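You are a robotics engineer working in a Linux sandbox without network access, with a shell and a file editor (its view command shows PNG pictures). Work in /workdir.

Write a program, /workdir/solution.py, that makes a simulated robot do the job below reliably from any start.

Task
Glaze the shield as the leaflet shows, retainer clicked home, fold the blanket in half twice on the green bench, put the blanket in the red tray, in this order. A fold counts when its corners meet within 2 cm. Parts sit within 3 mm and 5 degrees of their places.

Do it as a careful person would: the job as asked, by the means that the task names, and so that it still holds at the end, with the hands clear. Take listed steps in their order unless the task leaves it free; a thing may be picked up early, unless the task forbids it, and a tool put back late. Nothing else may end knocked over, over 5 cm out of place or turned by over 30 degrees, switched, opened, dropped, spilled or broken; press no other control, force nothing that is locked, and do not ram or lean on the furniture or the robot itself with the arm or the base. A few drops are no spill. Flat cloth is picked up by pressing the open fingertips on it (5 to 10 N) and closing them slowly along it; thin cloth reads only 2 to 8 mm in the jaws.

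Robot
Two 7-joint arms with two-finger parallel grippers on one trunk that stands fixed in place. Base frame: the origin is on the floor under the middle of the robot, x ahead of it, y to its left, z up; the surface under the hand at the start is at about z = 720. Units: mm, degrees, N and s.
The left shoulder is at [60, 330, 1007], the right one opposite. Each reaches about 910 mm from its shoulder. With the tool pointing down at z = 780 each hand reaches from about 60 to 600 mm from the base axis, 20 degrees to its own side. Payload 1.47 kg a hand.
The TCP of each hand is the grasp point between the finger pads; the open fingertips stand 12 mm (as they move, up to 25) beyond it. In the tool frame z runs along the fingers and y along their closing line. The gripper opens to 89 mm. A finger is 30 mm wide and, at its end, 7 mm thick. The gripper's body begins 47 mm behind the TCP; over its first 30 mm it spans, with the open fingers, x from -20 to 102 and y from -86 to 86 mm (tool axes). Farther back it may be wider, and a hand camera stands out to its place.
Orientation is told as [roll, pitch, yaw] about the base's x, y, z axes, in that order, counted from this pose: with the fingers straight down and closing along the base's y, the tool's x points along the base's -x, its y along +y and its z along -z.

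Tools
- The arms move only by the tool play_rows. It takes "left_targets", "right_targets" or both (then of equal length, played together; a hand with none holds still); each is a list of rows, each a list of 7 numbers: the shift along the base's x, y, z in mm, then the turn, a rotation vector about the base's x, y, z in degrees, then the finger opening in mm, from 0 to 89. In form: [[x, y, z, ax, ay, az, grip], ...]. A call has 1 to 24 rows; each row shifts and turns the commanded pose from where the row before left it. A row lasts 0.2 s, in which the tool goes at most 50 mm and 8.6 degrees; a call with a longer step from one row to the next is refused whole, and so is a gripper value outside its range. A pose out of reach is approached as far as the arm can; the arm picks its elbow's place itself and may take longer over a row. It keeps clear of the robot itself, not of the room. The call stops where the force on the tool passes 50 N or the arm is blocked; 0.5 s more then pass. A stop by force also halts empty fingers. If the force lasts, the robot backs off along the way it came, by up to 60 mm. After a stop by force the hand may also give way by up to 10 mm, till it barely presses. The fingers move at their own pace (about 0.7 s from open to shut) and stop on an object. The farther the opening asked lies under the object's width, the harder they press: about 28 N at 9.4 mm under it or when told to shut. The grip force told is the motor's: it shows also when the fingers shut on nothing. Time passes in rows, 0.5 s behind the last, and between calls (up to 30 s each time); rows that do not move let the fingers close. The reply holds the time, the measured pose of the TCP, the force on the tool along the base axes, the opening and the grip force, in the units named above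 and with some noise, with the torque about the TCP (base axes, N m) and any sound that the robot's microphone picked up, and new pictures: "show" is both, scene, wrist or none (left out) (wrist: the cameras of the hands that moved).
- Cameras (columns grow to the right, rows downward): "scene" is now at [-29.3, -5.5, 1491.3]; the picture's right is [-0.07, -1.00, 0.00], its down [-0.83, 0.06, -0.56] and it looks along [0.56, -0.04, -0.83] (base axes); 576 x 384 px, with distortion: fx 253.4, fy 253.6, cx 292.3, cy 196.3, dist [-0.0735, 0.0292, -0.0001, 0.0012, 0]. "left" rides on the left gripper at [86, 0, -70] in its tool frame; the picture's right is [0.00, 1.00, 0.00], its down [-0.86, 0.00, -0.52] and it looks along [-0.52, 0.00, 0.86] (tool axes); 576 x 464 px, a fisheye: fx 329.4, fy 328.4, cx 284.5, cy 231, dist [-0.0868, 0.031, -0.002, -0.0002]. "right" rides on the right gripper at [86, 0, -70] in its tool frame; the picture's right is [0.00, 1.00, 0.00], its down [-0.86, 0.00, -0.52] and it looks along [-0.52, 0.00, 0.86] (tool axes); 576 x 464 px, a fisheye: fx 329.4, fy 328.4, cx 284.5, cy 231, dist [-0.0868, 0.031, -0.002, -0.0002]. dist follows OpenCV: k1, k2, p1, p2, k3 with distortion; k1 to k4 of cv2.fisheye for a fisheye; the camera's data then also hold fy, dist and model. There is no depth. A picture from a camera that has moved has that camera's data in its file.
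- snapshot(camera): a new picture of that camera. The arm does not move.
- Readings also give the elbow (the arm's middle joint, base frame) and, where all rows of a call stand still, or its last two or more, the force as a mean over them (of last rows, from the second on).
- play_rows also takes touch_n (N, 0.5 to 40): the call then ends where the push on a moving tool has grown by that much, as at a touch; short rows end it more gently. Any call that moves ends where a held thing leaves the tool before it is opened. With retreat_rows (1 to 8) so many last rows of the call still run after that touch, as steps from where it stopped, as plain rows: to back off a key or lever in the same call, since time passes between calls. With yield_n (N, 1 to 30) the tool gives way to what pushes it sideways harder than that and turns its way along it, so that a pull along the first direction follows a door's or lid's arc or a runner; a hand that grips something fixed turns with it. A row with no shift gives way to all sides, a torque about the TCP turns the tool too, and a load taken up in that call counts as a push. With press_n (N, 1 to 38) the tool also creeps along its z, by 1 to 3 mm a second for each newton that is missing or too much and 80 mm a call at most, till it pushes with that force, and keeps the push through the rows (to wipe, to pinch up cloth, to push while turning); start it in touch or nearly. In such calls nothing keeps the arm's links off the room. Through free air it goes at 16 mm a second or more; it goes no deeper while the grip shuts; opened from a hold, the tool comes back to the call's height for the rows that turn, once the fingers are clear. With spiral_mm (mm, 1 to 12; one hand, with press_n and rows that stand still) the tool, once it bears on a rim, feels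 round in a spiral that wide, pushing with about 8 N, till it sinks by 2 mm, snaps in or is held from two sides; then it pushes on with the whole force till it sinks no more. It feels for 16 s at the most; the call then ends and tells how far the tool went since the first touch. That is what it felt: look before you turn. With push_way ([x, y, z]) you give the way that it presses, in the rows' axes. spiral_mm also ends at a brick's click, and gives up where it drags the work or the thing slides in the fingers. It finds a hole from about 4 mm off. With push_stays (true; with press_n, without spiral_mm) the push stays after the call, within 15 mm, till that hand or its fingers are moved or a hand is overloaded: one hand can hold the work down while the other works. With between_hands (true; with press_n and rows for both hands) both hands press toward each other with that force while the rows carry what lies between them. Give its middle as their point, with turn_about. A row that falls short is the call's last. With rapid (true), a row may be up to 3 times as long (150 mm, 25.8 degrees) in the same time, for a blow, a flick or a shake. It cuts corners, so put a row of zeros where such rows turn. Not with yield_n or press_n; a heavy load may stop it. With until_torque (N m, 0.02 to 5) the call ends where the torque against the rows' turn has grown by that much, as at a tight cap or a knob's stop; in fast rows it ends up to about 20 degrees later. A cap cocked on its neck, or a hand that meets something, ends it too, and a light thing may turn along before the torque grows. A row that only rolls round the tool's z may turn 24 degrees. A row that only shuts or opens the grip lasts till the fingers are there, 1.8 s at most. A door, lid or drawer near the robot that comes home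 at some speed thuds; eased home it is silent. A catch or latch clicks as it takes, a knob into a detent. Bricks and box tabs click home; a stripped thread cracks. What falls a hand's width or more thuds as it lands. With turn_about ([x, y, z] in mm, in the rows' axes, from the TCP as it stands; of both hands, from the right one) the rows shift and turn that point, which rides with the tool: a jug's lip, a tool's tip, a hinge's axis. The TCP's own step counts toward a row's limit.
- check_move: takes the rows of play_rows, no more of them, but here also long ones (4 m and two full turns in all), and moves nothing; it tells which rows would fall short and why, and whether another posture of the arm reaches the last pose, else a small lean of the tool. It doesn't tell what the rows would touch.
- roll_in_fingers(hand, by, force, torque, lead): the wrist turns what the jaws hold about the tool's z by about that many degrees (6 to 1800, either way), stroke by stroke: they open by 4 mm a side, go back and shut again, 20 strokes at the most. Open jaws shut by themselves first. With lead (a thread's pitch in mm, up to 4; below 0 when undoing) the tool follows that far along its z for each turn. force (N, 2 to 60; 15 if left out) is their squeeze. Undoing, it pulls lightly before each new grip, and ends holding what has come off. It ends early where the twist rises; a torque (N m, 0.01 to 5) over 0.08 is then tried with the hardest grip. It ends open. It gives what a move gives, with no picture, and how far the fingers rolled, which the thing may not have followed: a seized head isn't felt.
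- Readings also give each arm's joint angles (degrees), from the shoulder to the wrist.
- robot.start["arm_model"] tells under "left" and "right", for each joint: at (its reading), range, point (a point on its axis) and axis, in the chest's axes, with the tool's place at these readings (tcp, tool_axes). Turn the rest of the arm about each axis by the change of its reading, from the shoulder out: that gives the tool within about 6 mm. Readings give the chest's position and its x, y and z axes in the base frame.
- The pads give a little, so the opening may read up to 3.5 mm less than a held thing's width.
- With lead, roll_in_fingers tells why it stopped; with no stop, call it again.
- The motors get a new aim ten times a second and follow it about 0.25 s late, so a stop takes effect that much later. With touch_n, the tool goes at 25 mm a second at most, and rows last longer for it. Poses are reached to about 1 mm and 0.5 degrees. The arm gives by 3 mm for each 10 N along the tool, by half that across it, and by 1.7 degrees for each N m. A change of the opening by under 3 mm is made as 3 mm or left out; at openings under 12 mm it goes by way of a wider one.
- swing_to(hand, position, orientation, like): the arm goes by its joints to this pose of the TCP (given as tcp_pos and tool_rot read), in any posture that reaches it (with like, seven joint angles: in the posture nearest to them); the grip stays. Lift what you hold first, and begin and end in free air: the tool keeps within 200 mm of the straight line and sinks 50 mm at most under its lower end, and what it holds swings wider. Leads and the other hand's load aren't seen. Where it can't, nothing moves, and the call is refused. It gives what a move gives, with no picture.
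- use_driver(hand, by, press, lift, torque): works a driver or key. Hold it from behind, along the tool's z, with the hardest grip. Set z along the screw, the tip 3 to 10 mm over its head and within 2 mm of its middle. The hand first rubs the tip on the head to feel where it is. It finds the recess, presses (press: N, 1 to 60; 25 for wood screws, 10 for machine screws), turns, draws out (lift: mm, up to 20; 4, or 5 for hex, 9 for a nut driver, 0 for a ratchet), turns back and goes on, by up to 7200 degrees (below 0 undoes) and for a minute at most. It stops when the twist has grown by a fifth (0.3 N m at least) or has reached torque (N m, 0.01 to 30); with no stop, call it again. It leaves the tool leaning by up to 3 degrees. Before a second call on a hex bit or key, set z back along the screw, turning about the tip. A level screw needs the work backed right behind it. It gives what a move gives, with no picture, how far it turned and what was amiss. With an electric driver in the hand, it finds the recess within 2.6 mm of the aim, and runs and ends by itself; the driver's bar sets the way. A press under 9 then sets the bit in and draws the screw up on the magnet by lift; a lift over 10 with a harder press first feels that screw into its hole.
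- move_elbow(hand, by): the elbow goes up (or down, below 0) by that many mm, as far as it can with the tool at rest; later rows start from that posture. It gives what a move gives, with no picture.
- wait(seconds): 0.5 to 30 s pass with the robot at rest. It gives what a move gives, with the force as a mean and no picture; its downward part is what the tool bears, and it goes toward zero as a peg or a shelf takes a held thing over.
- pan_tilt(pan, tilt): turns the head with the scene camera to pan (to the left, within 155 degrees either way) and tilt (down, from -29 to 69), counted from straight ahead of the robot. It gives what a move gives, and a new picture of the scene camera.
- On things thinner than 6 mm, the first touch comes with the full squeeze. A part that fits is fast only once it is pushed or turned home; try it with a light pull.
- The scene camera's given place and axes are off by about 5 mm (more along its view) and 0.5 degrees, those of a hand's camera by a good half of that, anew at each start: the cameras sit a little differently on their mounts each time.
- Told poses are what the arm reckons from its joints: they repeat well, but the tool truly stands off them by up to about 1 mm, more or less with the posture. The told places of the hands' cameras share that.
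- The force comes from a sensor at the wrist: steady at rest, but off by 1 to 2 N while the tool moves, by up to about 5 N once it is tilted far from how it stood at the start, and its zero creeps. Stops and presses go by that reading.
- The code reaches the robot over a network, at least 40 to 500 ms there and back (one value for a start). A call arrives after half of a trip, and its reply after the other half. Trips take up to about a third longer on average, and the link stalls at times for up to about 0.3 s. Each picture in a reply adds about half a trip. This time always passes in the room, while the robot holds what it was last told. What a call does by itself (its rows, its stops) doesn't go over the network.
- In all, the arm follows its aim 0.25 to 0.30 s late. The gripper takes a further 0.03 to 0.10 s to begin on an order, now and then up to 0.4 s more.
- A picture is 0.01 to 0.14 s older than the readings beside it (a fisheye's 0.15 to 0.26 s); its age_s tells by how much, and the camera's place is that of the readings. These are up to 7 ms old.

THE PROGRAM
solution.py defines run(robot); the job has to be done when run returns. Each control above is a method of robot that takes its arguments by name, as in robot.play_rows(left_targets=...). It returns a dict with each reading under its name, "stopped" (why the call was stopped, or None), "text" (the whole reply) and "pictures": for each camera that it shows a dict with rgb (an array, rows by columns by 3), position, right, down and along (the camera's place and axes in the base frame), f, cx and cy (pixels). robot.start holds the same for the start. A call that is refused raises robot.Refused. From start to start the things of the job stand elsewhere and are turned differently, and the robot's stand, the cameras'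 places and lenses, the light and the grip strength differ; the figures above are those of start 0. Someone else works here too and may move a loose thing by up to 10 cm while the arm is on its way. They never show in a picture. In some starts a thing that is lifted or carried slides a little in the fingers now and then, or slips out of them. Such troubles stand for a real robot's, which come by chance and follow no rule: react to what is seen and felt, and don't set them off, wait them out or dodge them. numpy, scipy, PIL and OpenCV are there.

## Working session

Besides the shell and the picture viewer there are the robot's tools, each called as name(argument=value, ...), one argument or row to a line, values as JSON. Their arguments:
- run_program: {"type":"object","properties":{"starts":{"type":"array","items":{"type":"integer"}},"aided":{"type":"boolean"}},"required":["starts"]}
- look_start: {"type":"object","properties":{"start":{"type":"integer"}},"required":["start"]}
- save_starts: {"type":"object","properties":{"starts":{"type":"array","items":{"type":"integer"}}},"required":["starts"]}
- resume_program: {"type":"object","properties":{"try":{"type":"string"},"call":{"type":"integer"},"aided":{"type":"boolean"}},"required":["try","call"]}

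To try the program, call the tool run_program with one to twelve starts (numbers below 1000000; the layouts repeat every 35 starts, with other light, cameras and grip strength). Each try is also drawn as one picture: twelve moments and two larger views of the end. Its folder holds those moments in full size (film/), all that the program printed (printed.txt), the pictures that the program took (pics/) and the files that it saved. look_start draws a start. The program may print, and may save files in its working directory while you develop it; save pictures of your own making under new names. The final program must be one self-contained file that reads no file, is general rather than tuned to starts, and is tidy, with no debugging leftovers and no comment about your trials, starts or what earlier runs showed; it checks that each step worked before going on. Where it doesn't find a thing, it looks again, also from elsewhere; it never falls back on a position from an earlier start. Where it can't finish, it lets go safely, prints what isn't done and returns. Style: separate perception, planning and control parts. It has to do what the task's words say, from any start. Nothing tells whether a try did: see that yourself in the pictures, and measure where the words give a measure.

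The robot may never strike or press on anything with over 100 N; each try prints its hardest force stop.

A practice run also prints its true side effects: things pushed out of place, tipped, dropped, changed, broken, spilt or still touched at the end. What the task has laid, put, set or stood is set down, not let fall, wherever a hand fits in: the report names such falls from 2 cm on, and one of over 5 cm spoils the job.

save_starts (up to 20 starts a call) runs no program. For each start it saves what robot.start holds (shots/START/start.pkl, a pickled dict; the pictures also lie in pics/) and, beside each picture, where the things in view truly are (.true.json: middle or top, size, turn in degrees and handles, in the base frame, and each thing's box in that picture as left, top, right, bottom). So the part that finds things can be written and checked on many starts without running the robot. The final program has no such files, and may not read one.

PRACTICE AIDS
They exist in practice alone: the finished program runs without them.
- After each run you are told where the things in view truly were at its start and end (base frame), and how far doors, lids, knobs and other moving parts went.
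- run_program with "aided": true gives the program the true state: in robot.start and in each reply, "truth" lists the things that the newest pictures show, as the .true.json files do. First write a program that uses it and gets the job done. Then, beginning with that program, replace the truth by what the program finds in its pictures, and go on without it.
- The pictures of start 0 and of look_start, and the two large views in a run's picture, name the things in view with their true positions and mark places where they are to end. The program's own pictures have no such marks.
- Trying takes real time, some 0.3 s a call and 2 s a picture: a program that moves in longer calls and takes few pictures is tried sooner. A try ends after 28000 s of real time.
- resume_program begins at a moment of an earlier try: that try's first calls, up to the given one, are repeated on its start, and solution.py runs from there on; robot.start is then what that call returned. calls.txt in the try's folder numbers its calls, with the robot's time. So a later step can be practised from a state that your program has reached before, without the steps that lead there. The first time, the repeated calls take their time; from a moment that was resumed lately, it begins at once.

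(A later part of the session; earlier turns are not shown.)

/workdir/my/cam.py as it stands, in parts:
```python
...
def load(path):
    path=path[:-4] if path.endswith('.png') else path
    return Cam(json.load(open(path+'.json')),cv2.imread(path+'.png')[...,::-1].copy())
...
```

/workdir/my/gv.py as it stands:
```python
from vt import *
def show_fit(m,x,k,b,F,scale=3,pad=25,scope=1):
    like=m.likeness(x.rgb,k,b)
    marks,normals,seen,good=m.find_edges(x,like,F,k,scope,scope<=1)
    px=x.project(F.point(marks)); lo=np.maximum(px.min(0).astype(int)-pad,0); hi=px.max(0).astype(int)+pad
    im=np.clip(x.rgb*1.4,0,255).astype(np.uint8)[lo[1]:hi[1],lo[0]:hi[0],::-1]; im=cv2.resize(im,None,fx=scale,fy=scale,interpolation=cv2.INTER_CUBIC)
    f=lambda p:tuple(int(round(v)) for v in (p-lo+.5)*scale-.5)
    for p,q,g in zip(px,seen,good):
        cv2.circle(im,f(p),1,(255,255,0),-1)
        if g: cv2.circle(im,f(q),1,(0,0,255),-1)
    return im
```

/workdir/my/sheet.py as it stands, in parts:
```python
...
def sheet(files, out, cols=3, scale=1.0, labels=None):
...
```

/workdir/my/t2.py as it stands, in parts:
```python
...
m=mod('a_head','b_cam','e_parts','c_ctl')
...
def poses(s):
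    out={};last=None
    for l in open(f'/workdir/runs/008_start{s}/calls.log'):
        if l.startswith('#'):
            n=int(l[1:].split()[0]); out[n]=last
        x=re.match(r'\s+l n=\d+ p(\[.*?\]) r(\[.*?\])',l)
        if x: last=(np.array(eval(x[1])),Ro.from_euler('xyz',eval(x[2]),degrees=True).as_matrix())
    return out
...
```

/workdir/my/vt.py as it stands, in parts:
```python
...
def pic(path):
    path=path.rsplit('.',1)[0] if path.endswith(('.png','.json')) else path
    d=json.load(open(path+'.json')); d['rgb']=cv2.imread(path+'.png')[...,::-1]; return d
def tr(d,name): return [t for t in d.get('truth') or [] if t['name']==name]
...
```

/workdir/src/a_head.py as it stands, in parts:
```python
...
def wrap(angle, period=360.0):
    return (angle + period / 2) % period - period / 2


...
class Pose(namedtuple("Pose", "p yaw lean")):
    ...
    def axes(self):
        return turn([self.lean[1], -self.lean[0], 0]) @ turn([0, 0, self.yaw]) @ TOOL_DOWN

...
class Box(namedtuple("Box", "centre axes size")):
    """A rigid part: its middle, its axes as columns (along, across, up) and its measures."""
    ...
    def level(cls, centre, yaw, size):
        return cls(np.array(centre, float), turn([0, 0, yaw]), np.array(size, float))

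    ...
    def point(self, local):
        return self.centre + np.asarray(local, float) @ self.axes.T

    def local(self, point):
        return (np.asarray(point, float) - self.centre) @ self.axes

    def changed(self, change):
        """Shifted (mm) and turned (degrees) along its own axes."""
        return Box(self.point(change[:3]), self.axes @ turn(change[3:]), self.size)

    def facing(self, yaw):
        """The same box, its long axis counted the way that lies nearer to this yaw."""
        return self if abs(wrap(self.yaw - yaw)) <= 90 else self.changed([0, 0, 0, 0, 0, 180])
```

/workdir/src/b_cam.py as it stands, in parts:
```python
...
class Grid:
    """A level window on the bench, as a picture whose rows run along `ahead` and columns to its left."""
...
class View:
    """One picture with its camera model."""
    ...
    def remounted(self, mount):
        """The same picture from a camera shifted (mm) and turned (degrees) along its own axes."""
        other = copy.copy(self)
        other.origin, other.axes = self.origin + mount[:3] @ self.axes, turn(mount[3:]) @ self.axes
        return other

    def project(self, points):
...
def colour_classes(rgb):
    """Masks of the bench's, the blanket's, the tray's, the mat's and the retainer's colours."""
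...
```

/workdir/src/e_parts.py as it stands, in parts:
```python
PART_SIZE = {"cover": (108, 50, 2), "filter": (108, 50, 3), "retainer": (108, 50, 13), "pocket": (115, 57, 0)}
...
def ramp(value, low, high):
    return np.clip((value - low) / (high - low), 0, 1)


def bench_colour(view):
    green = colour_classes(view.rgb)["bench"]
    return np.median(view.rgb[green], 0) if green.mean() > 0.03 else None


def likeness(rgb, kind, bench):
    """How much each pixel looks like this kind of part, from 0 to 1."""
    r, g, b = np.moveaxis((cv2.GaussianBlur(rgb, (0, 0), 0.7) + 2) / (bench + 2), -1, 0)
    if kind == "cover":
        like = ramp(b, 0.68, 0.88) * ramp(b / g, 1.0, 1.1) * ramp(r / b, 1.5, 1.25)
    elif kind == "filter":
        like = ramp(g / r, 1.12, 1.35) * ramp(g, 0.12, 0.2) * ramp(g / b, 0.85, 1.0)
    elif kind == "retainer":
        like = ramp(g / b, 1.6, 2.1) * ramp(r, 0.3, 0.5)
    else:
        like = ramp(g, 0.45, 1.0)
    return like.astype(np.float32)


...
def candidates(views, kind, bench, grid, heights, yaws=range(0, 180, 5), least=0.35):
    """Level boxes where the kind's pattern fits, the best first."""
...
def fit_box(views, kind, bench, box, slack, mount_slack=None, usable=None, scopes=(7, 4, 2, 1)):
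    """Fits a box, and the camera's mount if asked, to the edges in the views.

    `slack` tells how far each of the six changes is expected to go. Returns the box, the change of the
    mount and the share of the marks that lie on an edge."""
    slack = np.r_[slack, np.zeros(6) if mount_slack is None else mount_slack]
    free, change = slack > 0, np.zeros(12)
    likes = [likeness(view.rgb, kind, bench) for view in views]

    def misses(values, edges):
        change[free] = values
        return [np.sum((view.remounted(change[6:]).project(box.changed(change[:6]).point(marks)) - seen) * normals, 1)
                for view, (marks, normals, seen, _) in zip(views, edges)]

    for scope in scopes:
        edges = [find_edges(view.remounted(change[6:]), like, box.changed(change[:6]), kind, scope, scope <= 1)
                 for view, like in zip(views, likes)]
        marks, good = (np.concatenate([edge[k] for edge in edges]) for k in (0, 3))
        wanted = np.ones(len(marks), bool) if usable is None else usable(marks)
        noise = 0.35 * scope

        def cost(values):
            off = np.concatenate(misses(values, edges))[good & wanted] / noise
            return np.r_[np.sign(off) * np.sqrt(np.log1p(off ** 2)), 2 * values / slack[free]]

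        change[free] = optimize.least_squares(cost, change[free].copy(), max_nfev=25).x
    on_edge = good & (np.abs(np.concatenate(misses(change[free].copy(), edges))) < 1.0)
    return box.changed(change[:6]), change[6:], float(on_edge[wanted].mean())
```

View /workdir/my/a.png

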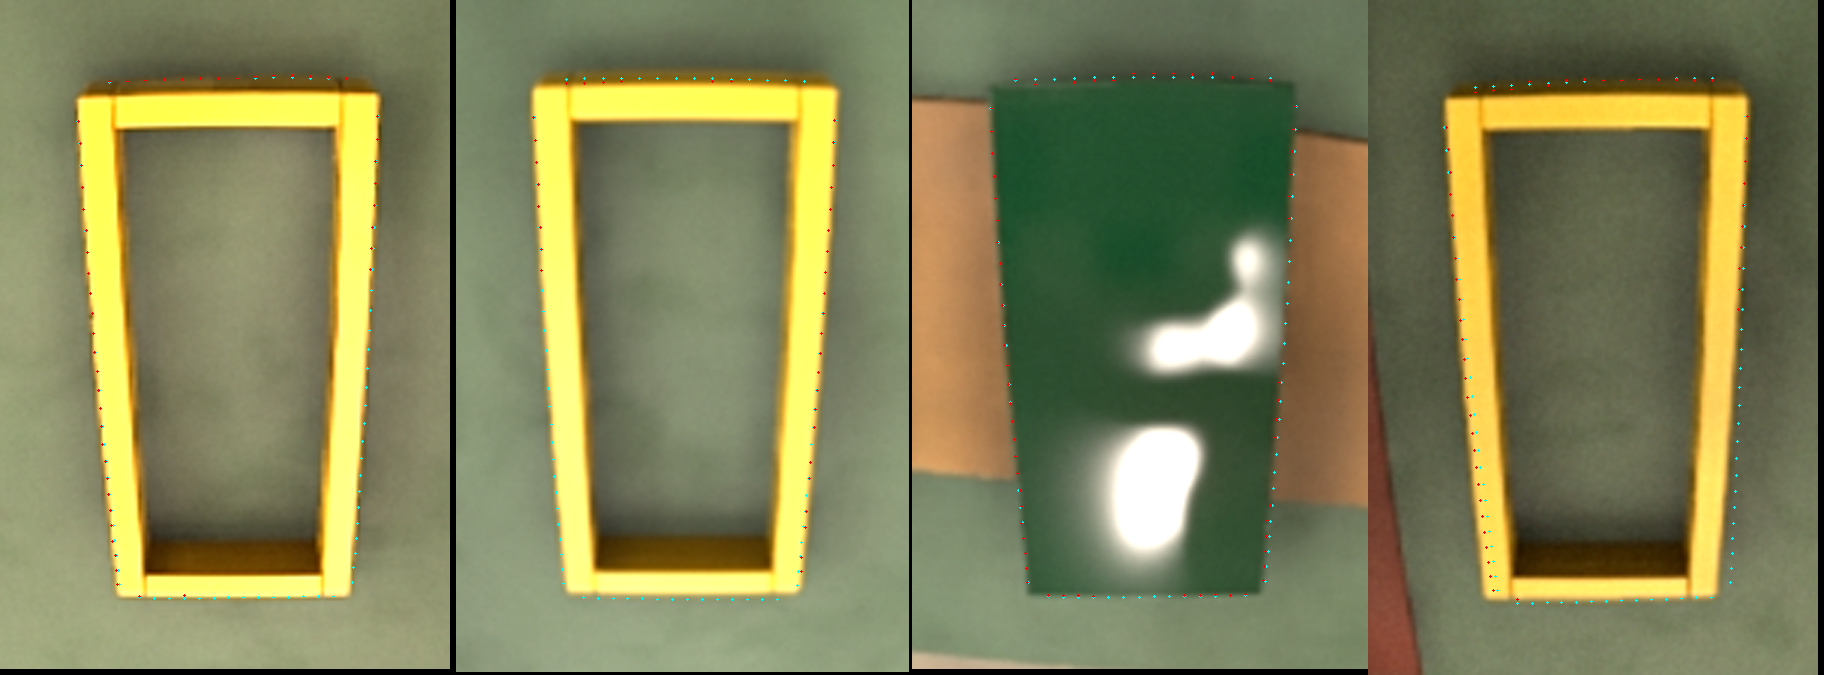

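```bash
cd /workdir && cat > my/t3.py <<'E'
exec(open('t2.py').read().split('for s in range(6)')[0])
for s in range(6):
    R=f'/workdir/runs/008_start{s}/v/'; PO=poses(s)
    d=pic(R+'004_left'); v=m.View(d); b=m.bench_colour(v)
    c=m.colour_classes(v.rgb); print(s,'cloth',np.median(v.rgb[c['cloth']],0)/b,end=' ')
    d=pic(R+'068_left'); x=m.View(d); t=tr(d,'lens retainer')[0]; B=m.Box.level(t['centre'],t['yaw'],(108,50,13)).facing(180)
    y=m.colour_classes(x.rgb)['yellow']; n=x.rgb[y]/b; o=np.argsort(n[:,1])
    for q in (.03,.2,.5,.9): print(n[o[int(q*len(o)):int(q*len(o))+30]].mean(0),end=' ')
    print()
    if s in (4,5):
        u=x.project(B.point([0,25,6.5])).astype(int); print((x.rgb[u[1],u[0]-14:u[0]+15]/b).T)
E
cd my && python3 t3.py
```

```text
0 cloth [1.77 0.98 0.66] [0.67 0.46 0.12] [1.09 0.78 0.28] [2.44 1.7  0.61] [2.71 1.93 0.91] 
1 cloth [1.64 0.94 0.68] [0.58 0.35 0.05] [1.02 0.7  0.25] [2.31 1.64 0.74] [2.34 1.78 1.  ] 
2 cloth [1.7  0.94 0.62] [0.63 0.39 0.04] [1.03 0.71 0.21] [2.47 1.76 0.78] [2.68 1.95 1.03] 
3 cloth [1.77 0.97 0.65] [0.55 0.32 0.01] [1.02 0.71 0.26] [2.01 1.42 0.65] [2.26 1.65 0.8 ] 
4 cloth [1.75 0.99 0.71] [0.62 0.39 0.05] [1.12 0.78 0.29] [2.25 1.62 0.8 ] [2.44 1.76 0.85] 
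[[0.82 0.82 0.85 0.96 1.14 1.35 1.69 2.09 2.32 2.37 2.36 2.35 2.36 2.36 2.35 2.2  1.84 1.36 0.97 0.83 0.82 0.81 0.82 0.81 0.82 0.82 0.82 0.83 0.83]
 [0.79 0.76 0.76 0.8  0.87 0.97 1.2  1.49 1.67 1.7  1.69 1.69 1.69 1.69 1.69 1.61 1.35 1.03 0.8  0.75 0.77 0.76 0.78 0.77 0.77 0.77 0.78 0.78 0.79]
 [0.84 0.8  0.74 0.66 0.53 0.43 0.52 0.77 0.93 0.93 0.91 0.92 0.92 0.92 0.94 0.92 0.79 0.68 0.64 0.74 0.8  0.82 0.83 0.82 0.82 0.82 0.82 0.82 0.82]]
5 cloth [1.66 0.96 0.68] [0.53 0.31 0.02] [0.89 0.62 0.25] [2.03 1.43 0.67] [2.32 1.63 0.76] 
[[1.94 2.2  2.24 2.22 2.22 2.22 2.21 2.22 2.06 1.49 1.06 0.78 0.71 0.71 0.72 0.72 0.73 0.73 0.72 0.73 0.7  0.75 0.76 0.73 0.72 0.75 0.76 0.78 0.79]
 [1.39 1.59 1.6  1.59 1.59 1.57 1.56 1.6  1.49 1.07 0.79 0.65 0.65 0.67 0.67 0.67 0.67 0.67 0.67 0.67 0.64 0.68 0.69 0.68 0.67 0.7  0.71 0.72 0.74]
 [0.79 0.97 0.99 0.96 0.94 0.93 0.92 1.   0.99 0.65 0.54 0.56 0.66 0.72 0.72 0.72 0.72 0.7  0.69 0.7  0.66 0.72 0.73 0.7  0.68 0.73 0.73 0.75 0.76]]
```

```bash
cd /workdir && python3 - <<'E'
s=open('src/e_parts.py').read()
s=s.replace('like = ramp(g / b, 1.6, 2.1) * ramp(r, 0.3, 0.5)','like = ramp(g / b, 1.15, 1.5) * ramp(g * g / (b * r), 0.9, 1.08) * ramp(r / g, 1.0, 1.2) * ramp(r, 0.3, 0.5)')
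s=s.replace('''    slack = np.r_[slack, np.zeros(6) if mount_slack is None else mount_slack]
    free, change = slack > 0, np.zeros(12)''','''    slack = np.r_[slack, np.zeros(6) if mount_slack is None else mount_slack, 0.4]
    free, change = slack > 0, np.zeros(13)''')
s=s.replace('''        return [np.sum((view.remounted(change[6:]).project(box.changed(change[:6]).point(marks)) - seen) * normals, 1)
                for view, (marks, normals, seen, _) in zip(views, edges)]''','''        moved, mount, bloom = box.changed(change[:6]), change[6:12], change[12]
        return [np.sum((view.remounted(mount).project(moved.point(marks)) - seen) * normals, 1) + bloom
                for view, (marks, normals, seen, _) in zip(views, edges)]''')
s=s.replace('change[6:]','change[6:12]')
open('src/e_parts.py','w').write(s)
E
cat > my/t2b.py <<'E'
exec(open('t2.py').read().split('for s in range(6)')[0])
from gv import show_fit
ims=[]
def V(R,PO,n,rig):
    x=m.View(pic(R+'%03d_left'%n)); p,A=PO[n]; A=A@m.TOOL_DOWN
    if not rig: rig+=[(x.origin-p)@A,x.axes@A]
    x.origin=p+A@rig[0]; x.axes=rig[1]@A.T; return x
for s in range(6):
    R=f'/workdir/runs/008_start{s}/v/'; PO=poses(s); rig=[]
    d=pic(R+'004_left'); v=V(R,PO,4,rig); b=m.bench_colour(v)
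    S=np.array(tr(d,'hand shield')[0]['centre'],float)
    g=m.Grid(S[:2]+[-180,-100],(200,300),2.0)
    P=m.candidates([v],'pocket',b,g,[744])[0][1]
    vs=[V(R,PO,f,rig) for f in (6,8,10,12)]
    box,mt,q=m.fit_box(vs,'pocket',b,P,[10,10,0,0,0,5],[3,3,3,.4,.4,.4]); print('pocket',box.centre-S,mt,[round(a,2) for a,_ in m.candidates([v],'retainer',b,g,[727],least=.2)])
    for k,n in (('cover',14),('filter',32),('cover',50),('retainer',68)):
        d=pic(R+'%03d_left'%n); x=V(R,PO,n,rig).remounted(mt)
        z={'cover':733,'filter':733.5,'retainer':726.5}[k]
        c=m.candidates([x],k,b,m.Grid(PO[n][0],100,2.0),[z])
        if not c: print(s,k,'none'); continue
        sc,B=min(c,key=lambda p:np.linalg.norm((p[1].centre-PO[n][0])[:2]))
        F,_,q=m.fit_box([x],k,b,B,[10,10,10,10,10,10])
        t=min([t for t in d['truth'] if t['name']=={'cover':'cover lens','filter':'filter lens','retainer':'lens retainer'}[k]],key=lambda t:np.linalg.norm(F.centre-t['centre']))
        print(s,k[:3],'%.2f'%sc,(F.centre-t['centre'])[:2],'%.1f dy%.1f tilt%.1f q%.2f'%(F.centre[2],m.wrap(F.yaw-t['yaw'],180),F.tilt,q),end=' | ')
        for n2 in (n+5,n+7):
            x=V(R,PO,n2,rig).remounted(mt); p,A=PO[n2]
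            B=m.Box(p+A@[0,0,-20.6 if k!='retainer' else -22.2],A,np.array(m.PART_SIZE[k],float))
            F,_,q=m.fit_box([x],k,b,B,[6,0.5,3,2,4,0.4],usable=lambda k:(k[:,0]<-20)|(k[:,0]>53))
            print(B.local(F.centre).round(1),Ro.from_matrix(A.T@F.axes).as_rotvec(degrees=True).round(1),'%.2f'%q,end=' ')
            if q<0.7 and len(ims)<8: ims.append(show_fit(m,x,k,b,F,scale=1.5))
        print()
sheet(ims,'/workdir/my/a.png',4)
E
cd my && python3 t2b.py
```

```text
pocket [-99.35   0.69   0.  ] [-2.42 -0.77 -2.32 -0.   -0.31 -0.25] [np.float32(0.98), np.float32(0.34), np.float32(0.34)]
0 cov 0.69 [ 0.03 -0.1 ] 732.8 dy-0.2 tilt0.2 q0.85 | [ 1.  -0.4 -0.6] [ 0.1 -0.1 -0.2] 0.93 [ 0.5 -0.2  0.1] [ 0.3  0.3 -0.1] 0.98 
0 fil 0.65 [-1.93  0.25] 731.6 dy-0.1 tilt0.4 q0.78 | [ 2.2 -0.3  0.2] [ 1.2  0.2 -0.1] 0.80 [ 1.1 -0.3  0.4] [ 0.4  0.1 -0.2] 0.84 
0 cov 0.92 [-0.78  0.43] 732.4 dy-0.2 tilt0.7 q1.00 | [ 2.2 -0.2 -0. ] [ 0.2 -0.3 -0. ] 0.98 [ 1.8 -0.2  0.4] [ 0.3 -0.  -0.1] 0.84 
0 ret 0.96 [0.1  0.43] 726.8 dy-0.5 tilt0.5 q1.00 | [ 0.3 -0.2 -0.6] [ 0.7 -0.3 -0. ] 1.00 [ 0.3 -0.1 -0.6] [ 0.4 -0.3 -0.1] 1.00 
pocket [-98.93  -0.09   0.  ] [ 0.15 -0.96 -0.92  0.02 -0.32 -0.23] [np.float32(0.99), np.float32(0.36), np.float32(0.35)]
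1 cov 0.77 [0.01 0.17] 732.4 dy0.6 tilt0.3 q1.00 | [ 1.4 -0.7  1.3] [ 2.3 -3.4  0.1] 0.84 [ 1.1 -0.2 -0.4] [-0.5 -0.1  0.1] 1.00 
1 fil 0.54 [-1.14 -0.04] 732.0 dy0.1 tilt0.9 q0.69 | [ 1.2 -0.2 -0.6] [0.7 0.7 0. ] 0.86 [ 0.3 -0.2 -0.3] [0.3 0.2 0. ] 0.86 
1 cov 0.91 [-0.12 -0.11] 732.2 dy-0.2 tilt0.6 q1.00 | [ 1.6 -0.2 -0.5] [ 0.1 -0.2  0.2] 0.73 [ 0.7 -0.2 -0.1] [-0.4  0.1 -0.1] 0.93 
1 ret 0.95 [-0.1   0.41] 726.2 dy0.3 tilt0.1 q1.00 | [ 0.5 -0.1 -1. ] [-0.5 -0.1  0.1] 0.93 [ 0.4 -0.  -0.9] [-0.  -0.1  0.2] 1.00 
pocket [-99.25   0.07   0.  ] [ 3.48 -0.32  1.89 -0.04  0.01  0.18] [np.float32(0.98), np.float32(0.36), np.float32(0.35)]
2 cov 0.78 [-0.76 -0.06] 732.5 dy-0.5 tilt0.7 q0.81 | [ 0.9 -0.  -0.5] [-0.2  0.4 -0. ] 0.57 [ 0.8  0.1 -0.3] [-0.3  0.4 -0.1] 1.00 
2 fil 0.79 [-0.52 -0.71] 732.2 dy0.2 tilt0.1 q0.88 | [1.3 0.  0. ] [-0.7  0.7 -0. ] 0.89 [4.8 0.  0.5] [-0.1  0.8  0. ] 0.07 
2 cov 0.82 [0.25 0.25] 732.8 dy0.4 tilt0.5 q1.00 | [ 0.6  0.  -0.5] [-0.7  1.   0.2] 0.52 [0.  0.1 0.4] [-0.2  0.2  0.2] 0.84 
2 ret 0.93 [-0.79  0.22] 726.3 dy-0.0 tilt0.5 q1.00 | [-5.8 -0.  -0.4] [-0.3 -0.3  0.1] 0.16 [0. 0. 0.] [0. 0. 0.] 0.00 
pocket [-98.68  -0.25   0.  ] [ 3.51 -0.45 -2.96  0.15 -0.18 -0.03] [np.float32(0.99), np.float32(0.37), np.float32(0.36)]
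3 cov 0.74 [-0.16  0.11] 732.8 dy0.1 tilt0.1 q0.84 | [ 0.8  0.1 -0.8] [ 0.2  0.2 -0.2] 0.80 [ 0.6  0.1 -0.6] [ 0.3  0.2 -0.3] 0.98 
3 fil 0.75 [ 0.42 -0.31] 732.2 dy-0.3 tilt1.2 q0.82 | [0.2 0.1 0. ] [-0.   0.6 -0.2] 0.84 [-0.7  0.1  0.1] [-0.3  0.4 -0.1] 0.84 
3 cov 0.79 [ 0.38 -0.62] 731.8 dy-0.1 tilt1.5 q0.99 | [ 0.7  0.1 -1.2] [ 0.2 -0.3 -0.1] 0.70 [ 0.4  0.2 -0.8] [ 0.1 -0.1 -0.2] 0.98 
3 ret 0.96 [ 0.35 -0.23] 726.4 dy0.1 tilt0.2 q1.00 | [-0.1  0.1 -1.3] [-0.3 -0.1 -0.1] 1.00 [-0.2  0.1 -1.3] [-0.1 -0.  -0.2] 1.00 
pocket [-99.22  -0.34   0.  ] [-1.81  0.56 -0.29  0.13 -0.19 -0.22] [np.float32(0.99), np.float32(0.35), np.float32(0.34)]
4 cov 0.83 [-0.97 -0.84] 732.3 dy0.3 tilt0.9 q0.95 | [ 2.  -0.  -0.7] [-0.4 -0.2  0.1] 0.86 [ 1.5 -0.  -0.2] [-0.2 -0.1  0.1] 1.00 
4 fil 0.60 [-1.5  -0.53] 731.8 dy0.1 tilt0.5 q0.76 | [1.8 0.1 0.1] [ 0.2 -0.1 -0.1] 0.75 [ 1.5 -0.   0.2] [ 0.3 -0.  -0.1] 0.73 
4 cov 0.82 [-0.23 -0.37] 733.2 dy-0.2 tilt1.4 q1.00 | [ 0.9  0.  -0.3] [ 0.1  0.2 -0. ] 0.59 [0.2 0.  0.2] [-0.5  0.1 -0.2] 0.98 
4 ret 0.95 [-0.78  0.05] 726.2 dy0.3 tilt0.6 q1.00 | [ 1.  -0.  -0.4] [ 0.6 -0.  -0.1] 1.00 [ 1.   0.  -0.4] [ 0.2  0.  -0.1] 1.00 
pocket [-99.11   0.23   0.  ] [ 2.9  -1.05 -0.34  0.22  0.09  0.14] [np.float32(1.0), np.float32(0.37), np.float32(0.36)]
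5 cov 0.76 [ 0.   -0.56] 732.6 dy-0.3 tilt0.3 q0.93 | [ 1.5  0.1 -1.4] [ 0.3 -0.2 -0.1] 0.86 [-3.6  0.  -0.9] [0.3 1.2 0. ] 0.14 
5 fil 0.66 [-1.8  -0.44] 731.1 dy-0.2 tilt0.2 q0.69 | [ 2.2  0.2 -0. ] [ 0.7 -0.  -0.1] 0.73 [1.5 0.2 0. ] [ 0.1 -0.  -0.1] 0.68 
5 cov 0.91 [-0.65 -0.23] 732.3 dy-0.5 tilt0.5 q1.00 | [ 1.8  0.2 -1.5] [-0.1  0.  -0. ] 0.86 [ 1.1  0.2 -0.9] [ 0.2  0.1 -0.1] 0.86 
5 ret 0.95 [-0.85 -0.04] 726.2 dy0.2 tilt1.2 q1.00 | [ 1.5  0.1 -0.6] [-0.3  0.2 -0.1] 0.98 [ 1.4  0.3 -0.5] [-0.1  0.1 -0.1] 1.00 
```

View /workdir/my/a.png

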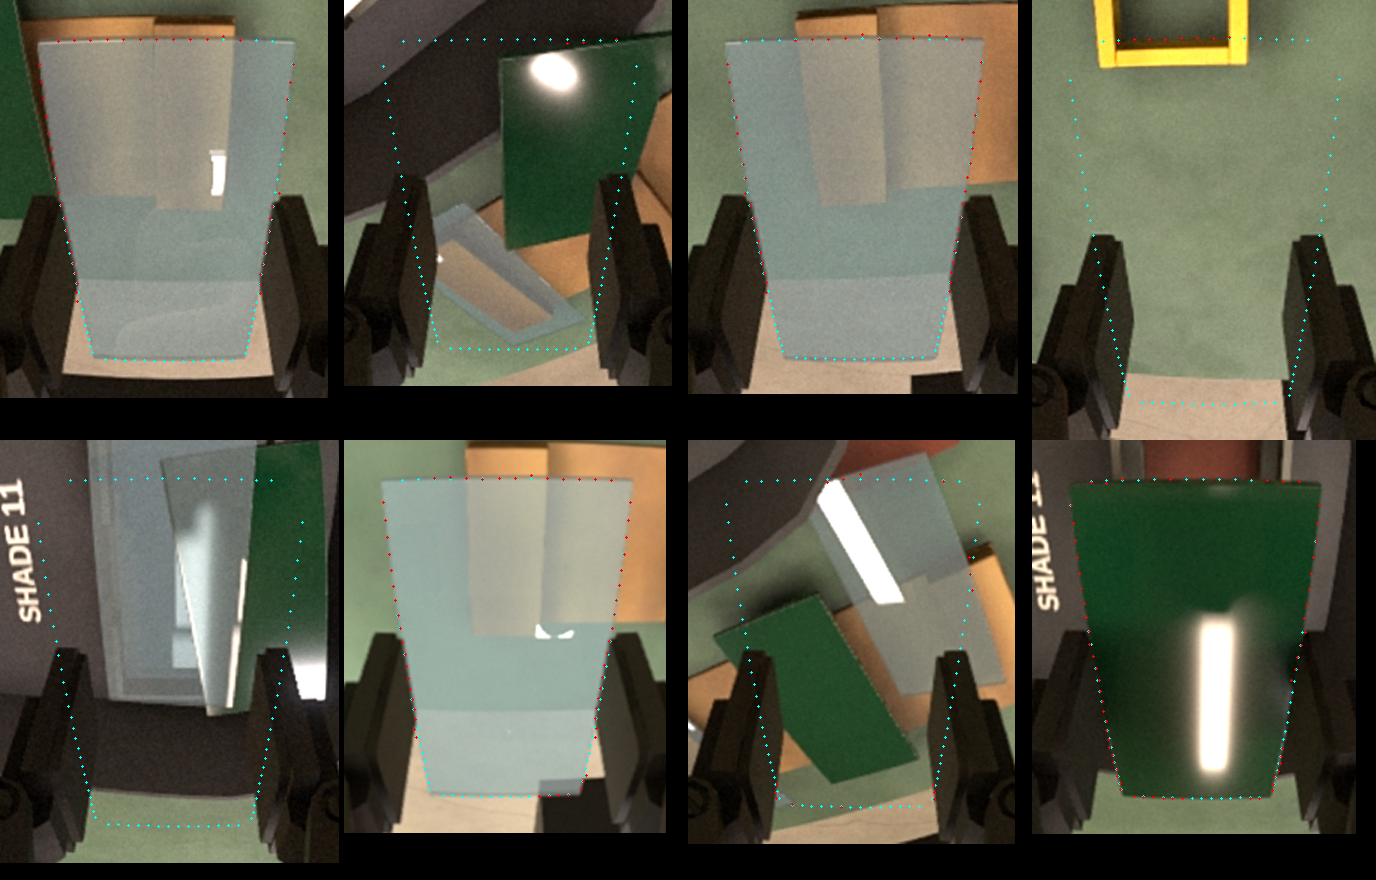

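```bash
cd /workdir && grep -B4 "held thing" runs/008_start2/calls.log | cut -c1-200; grep -h -B3 "held thing" runs/007*/calls.log | cut -c1-200 | head -20; python3 - <<'E'
import pickle
d=pickle.load(open('/workdir/shots/0/start.pkl','rb')); print(list(d.keys()))
E
grep -h TEXT runs/008_start*/calls.log | cut -c1-150 | sort | uniq -c | sort -rn | head
```

```text
#37 snapshot {'camera': 'left'} t=None w=138(+3)
    TEXT taken
#38 play_rows {} t=60.5 w=141(+3)
    l n=15 p[518.2, 408.7, 821.6] r[0.0, 0.1, 140.8] F[-0.8, 0.1, 0.0] w40.3/0.1 q[-21  12  11 129  -4  40 -46]
    STOP stopped in row 6 (left hand): the held thing left the tool; the commanded pose is now the measured one
--
#83 play_rows {} t=168.6 w=401(+27)
    l n=4 p[610.4, 414.3, 750.3] r[0.1, -0.5, 89.8] F[0.7, -0.2, 9.9] w60.0/4.4 q[-22  36  15 107 -14  39 -89]
#84 play_rows {} t=169.6 w=403(+3)
    l n=5 p[605.9, 413.6, 782.2] r[0.6, -0.5, 89.8] F[0.3, 0.3, -0.4] w58.3/0.1 q[-23  31  16 108 -13  43 -90]
    STOP stopped in row 3 (left hand): the held thing left the tool; the commanded pose is now the measured one
    r n=6 p[400.4, -240.0, 1049.9] r[0.1, 0.0, -19.9] F[0.0, -0.4, 0.3] w44.8/0.1 q[  80  -42  -47  125  -29   87 -117]
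#28 play_rows {} t=76.0 w=399(+24)
    l n=17 p[425.2, -69.5, 1289.7] r[5.6, 19.2, 148.7] F[-0.1, 0.2, -0.1] w0.0/1.4 q[27 11 26 56 -6 94 18]
    STOP stopped in row 16 (left hand): the held thing left the tool; the commanded pose is now the measured one
['stopped', 'text', 'time_s', 'left_tcp_pos', 'left_tool_rot', 'left_force', 'left_ft_torque', 'left_grip_width', 'left_gripper_force', 'left_joint angles', 'left_elbow', 'right_tcp_pos', 'right_tool_rot', 'right_force', 'right_ft_torque', 'right_grip_width', 'right_gripper_force', 'right_joint angles', 'right_elbow', 'chest position', 'chest axes', 'head pan, tilt', 'pictures', 'arm_model']
    174     TEXT taken
      1     TEXT the left tool went since the first touch: [5.9, 3.8, -1.5]
      1     TEXT the left tool went since the first touch: [5.4, 7.0, 0.0]
      1     TEXT the left tool went since the first touch: [5.1, -1.3, -1.1]
      1     TEXT the left tool went since the first touch: [4.3, 5.3, -0.4]
      1     TEXT the left tool went since the first touch: [2.8, -0.3, -12.9]
      1     TEXT the left tool went since the first touch: [2.1, 10.5, -3.3]
      1     TEXT the left tool went since the first touch: [1.0, 0.8, 0.0]
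      1     TEXT the left tool went since the first touch: [0.9, 1.2, -0.1]
      1     TEXT the left tool went since the first touch: [0.8, 1.4, -0.2]
```

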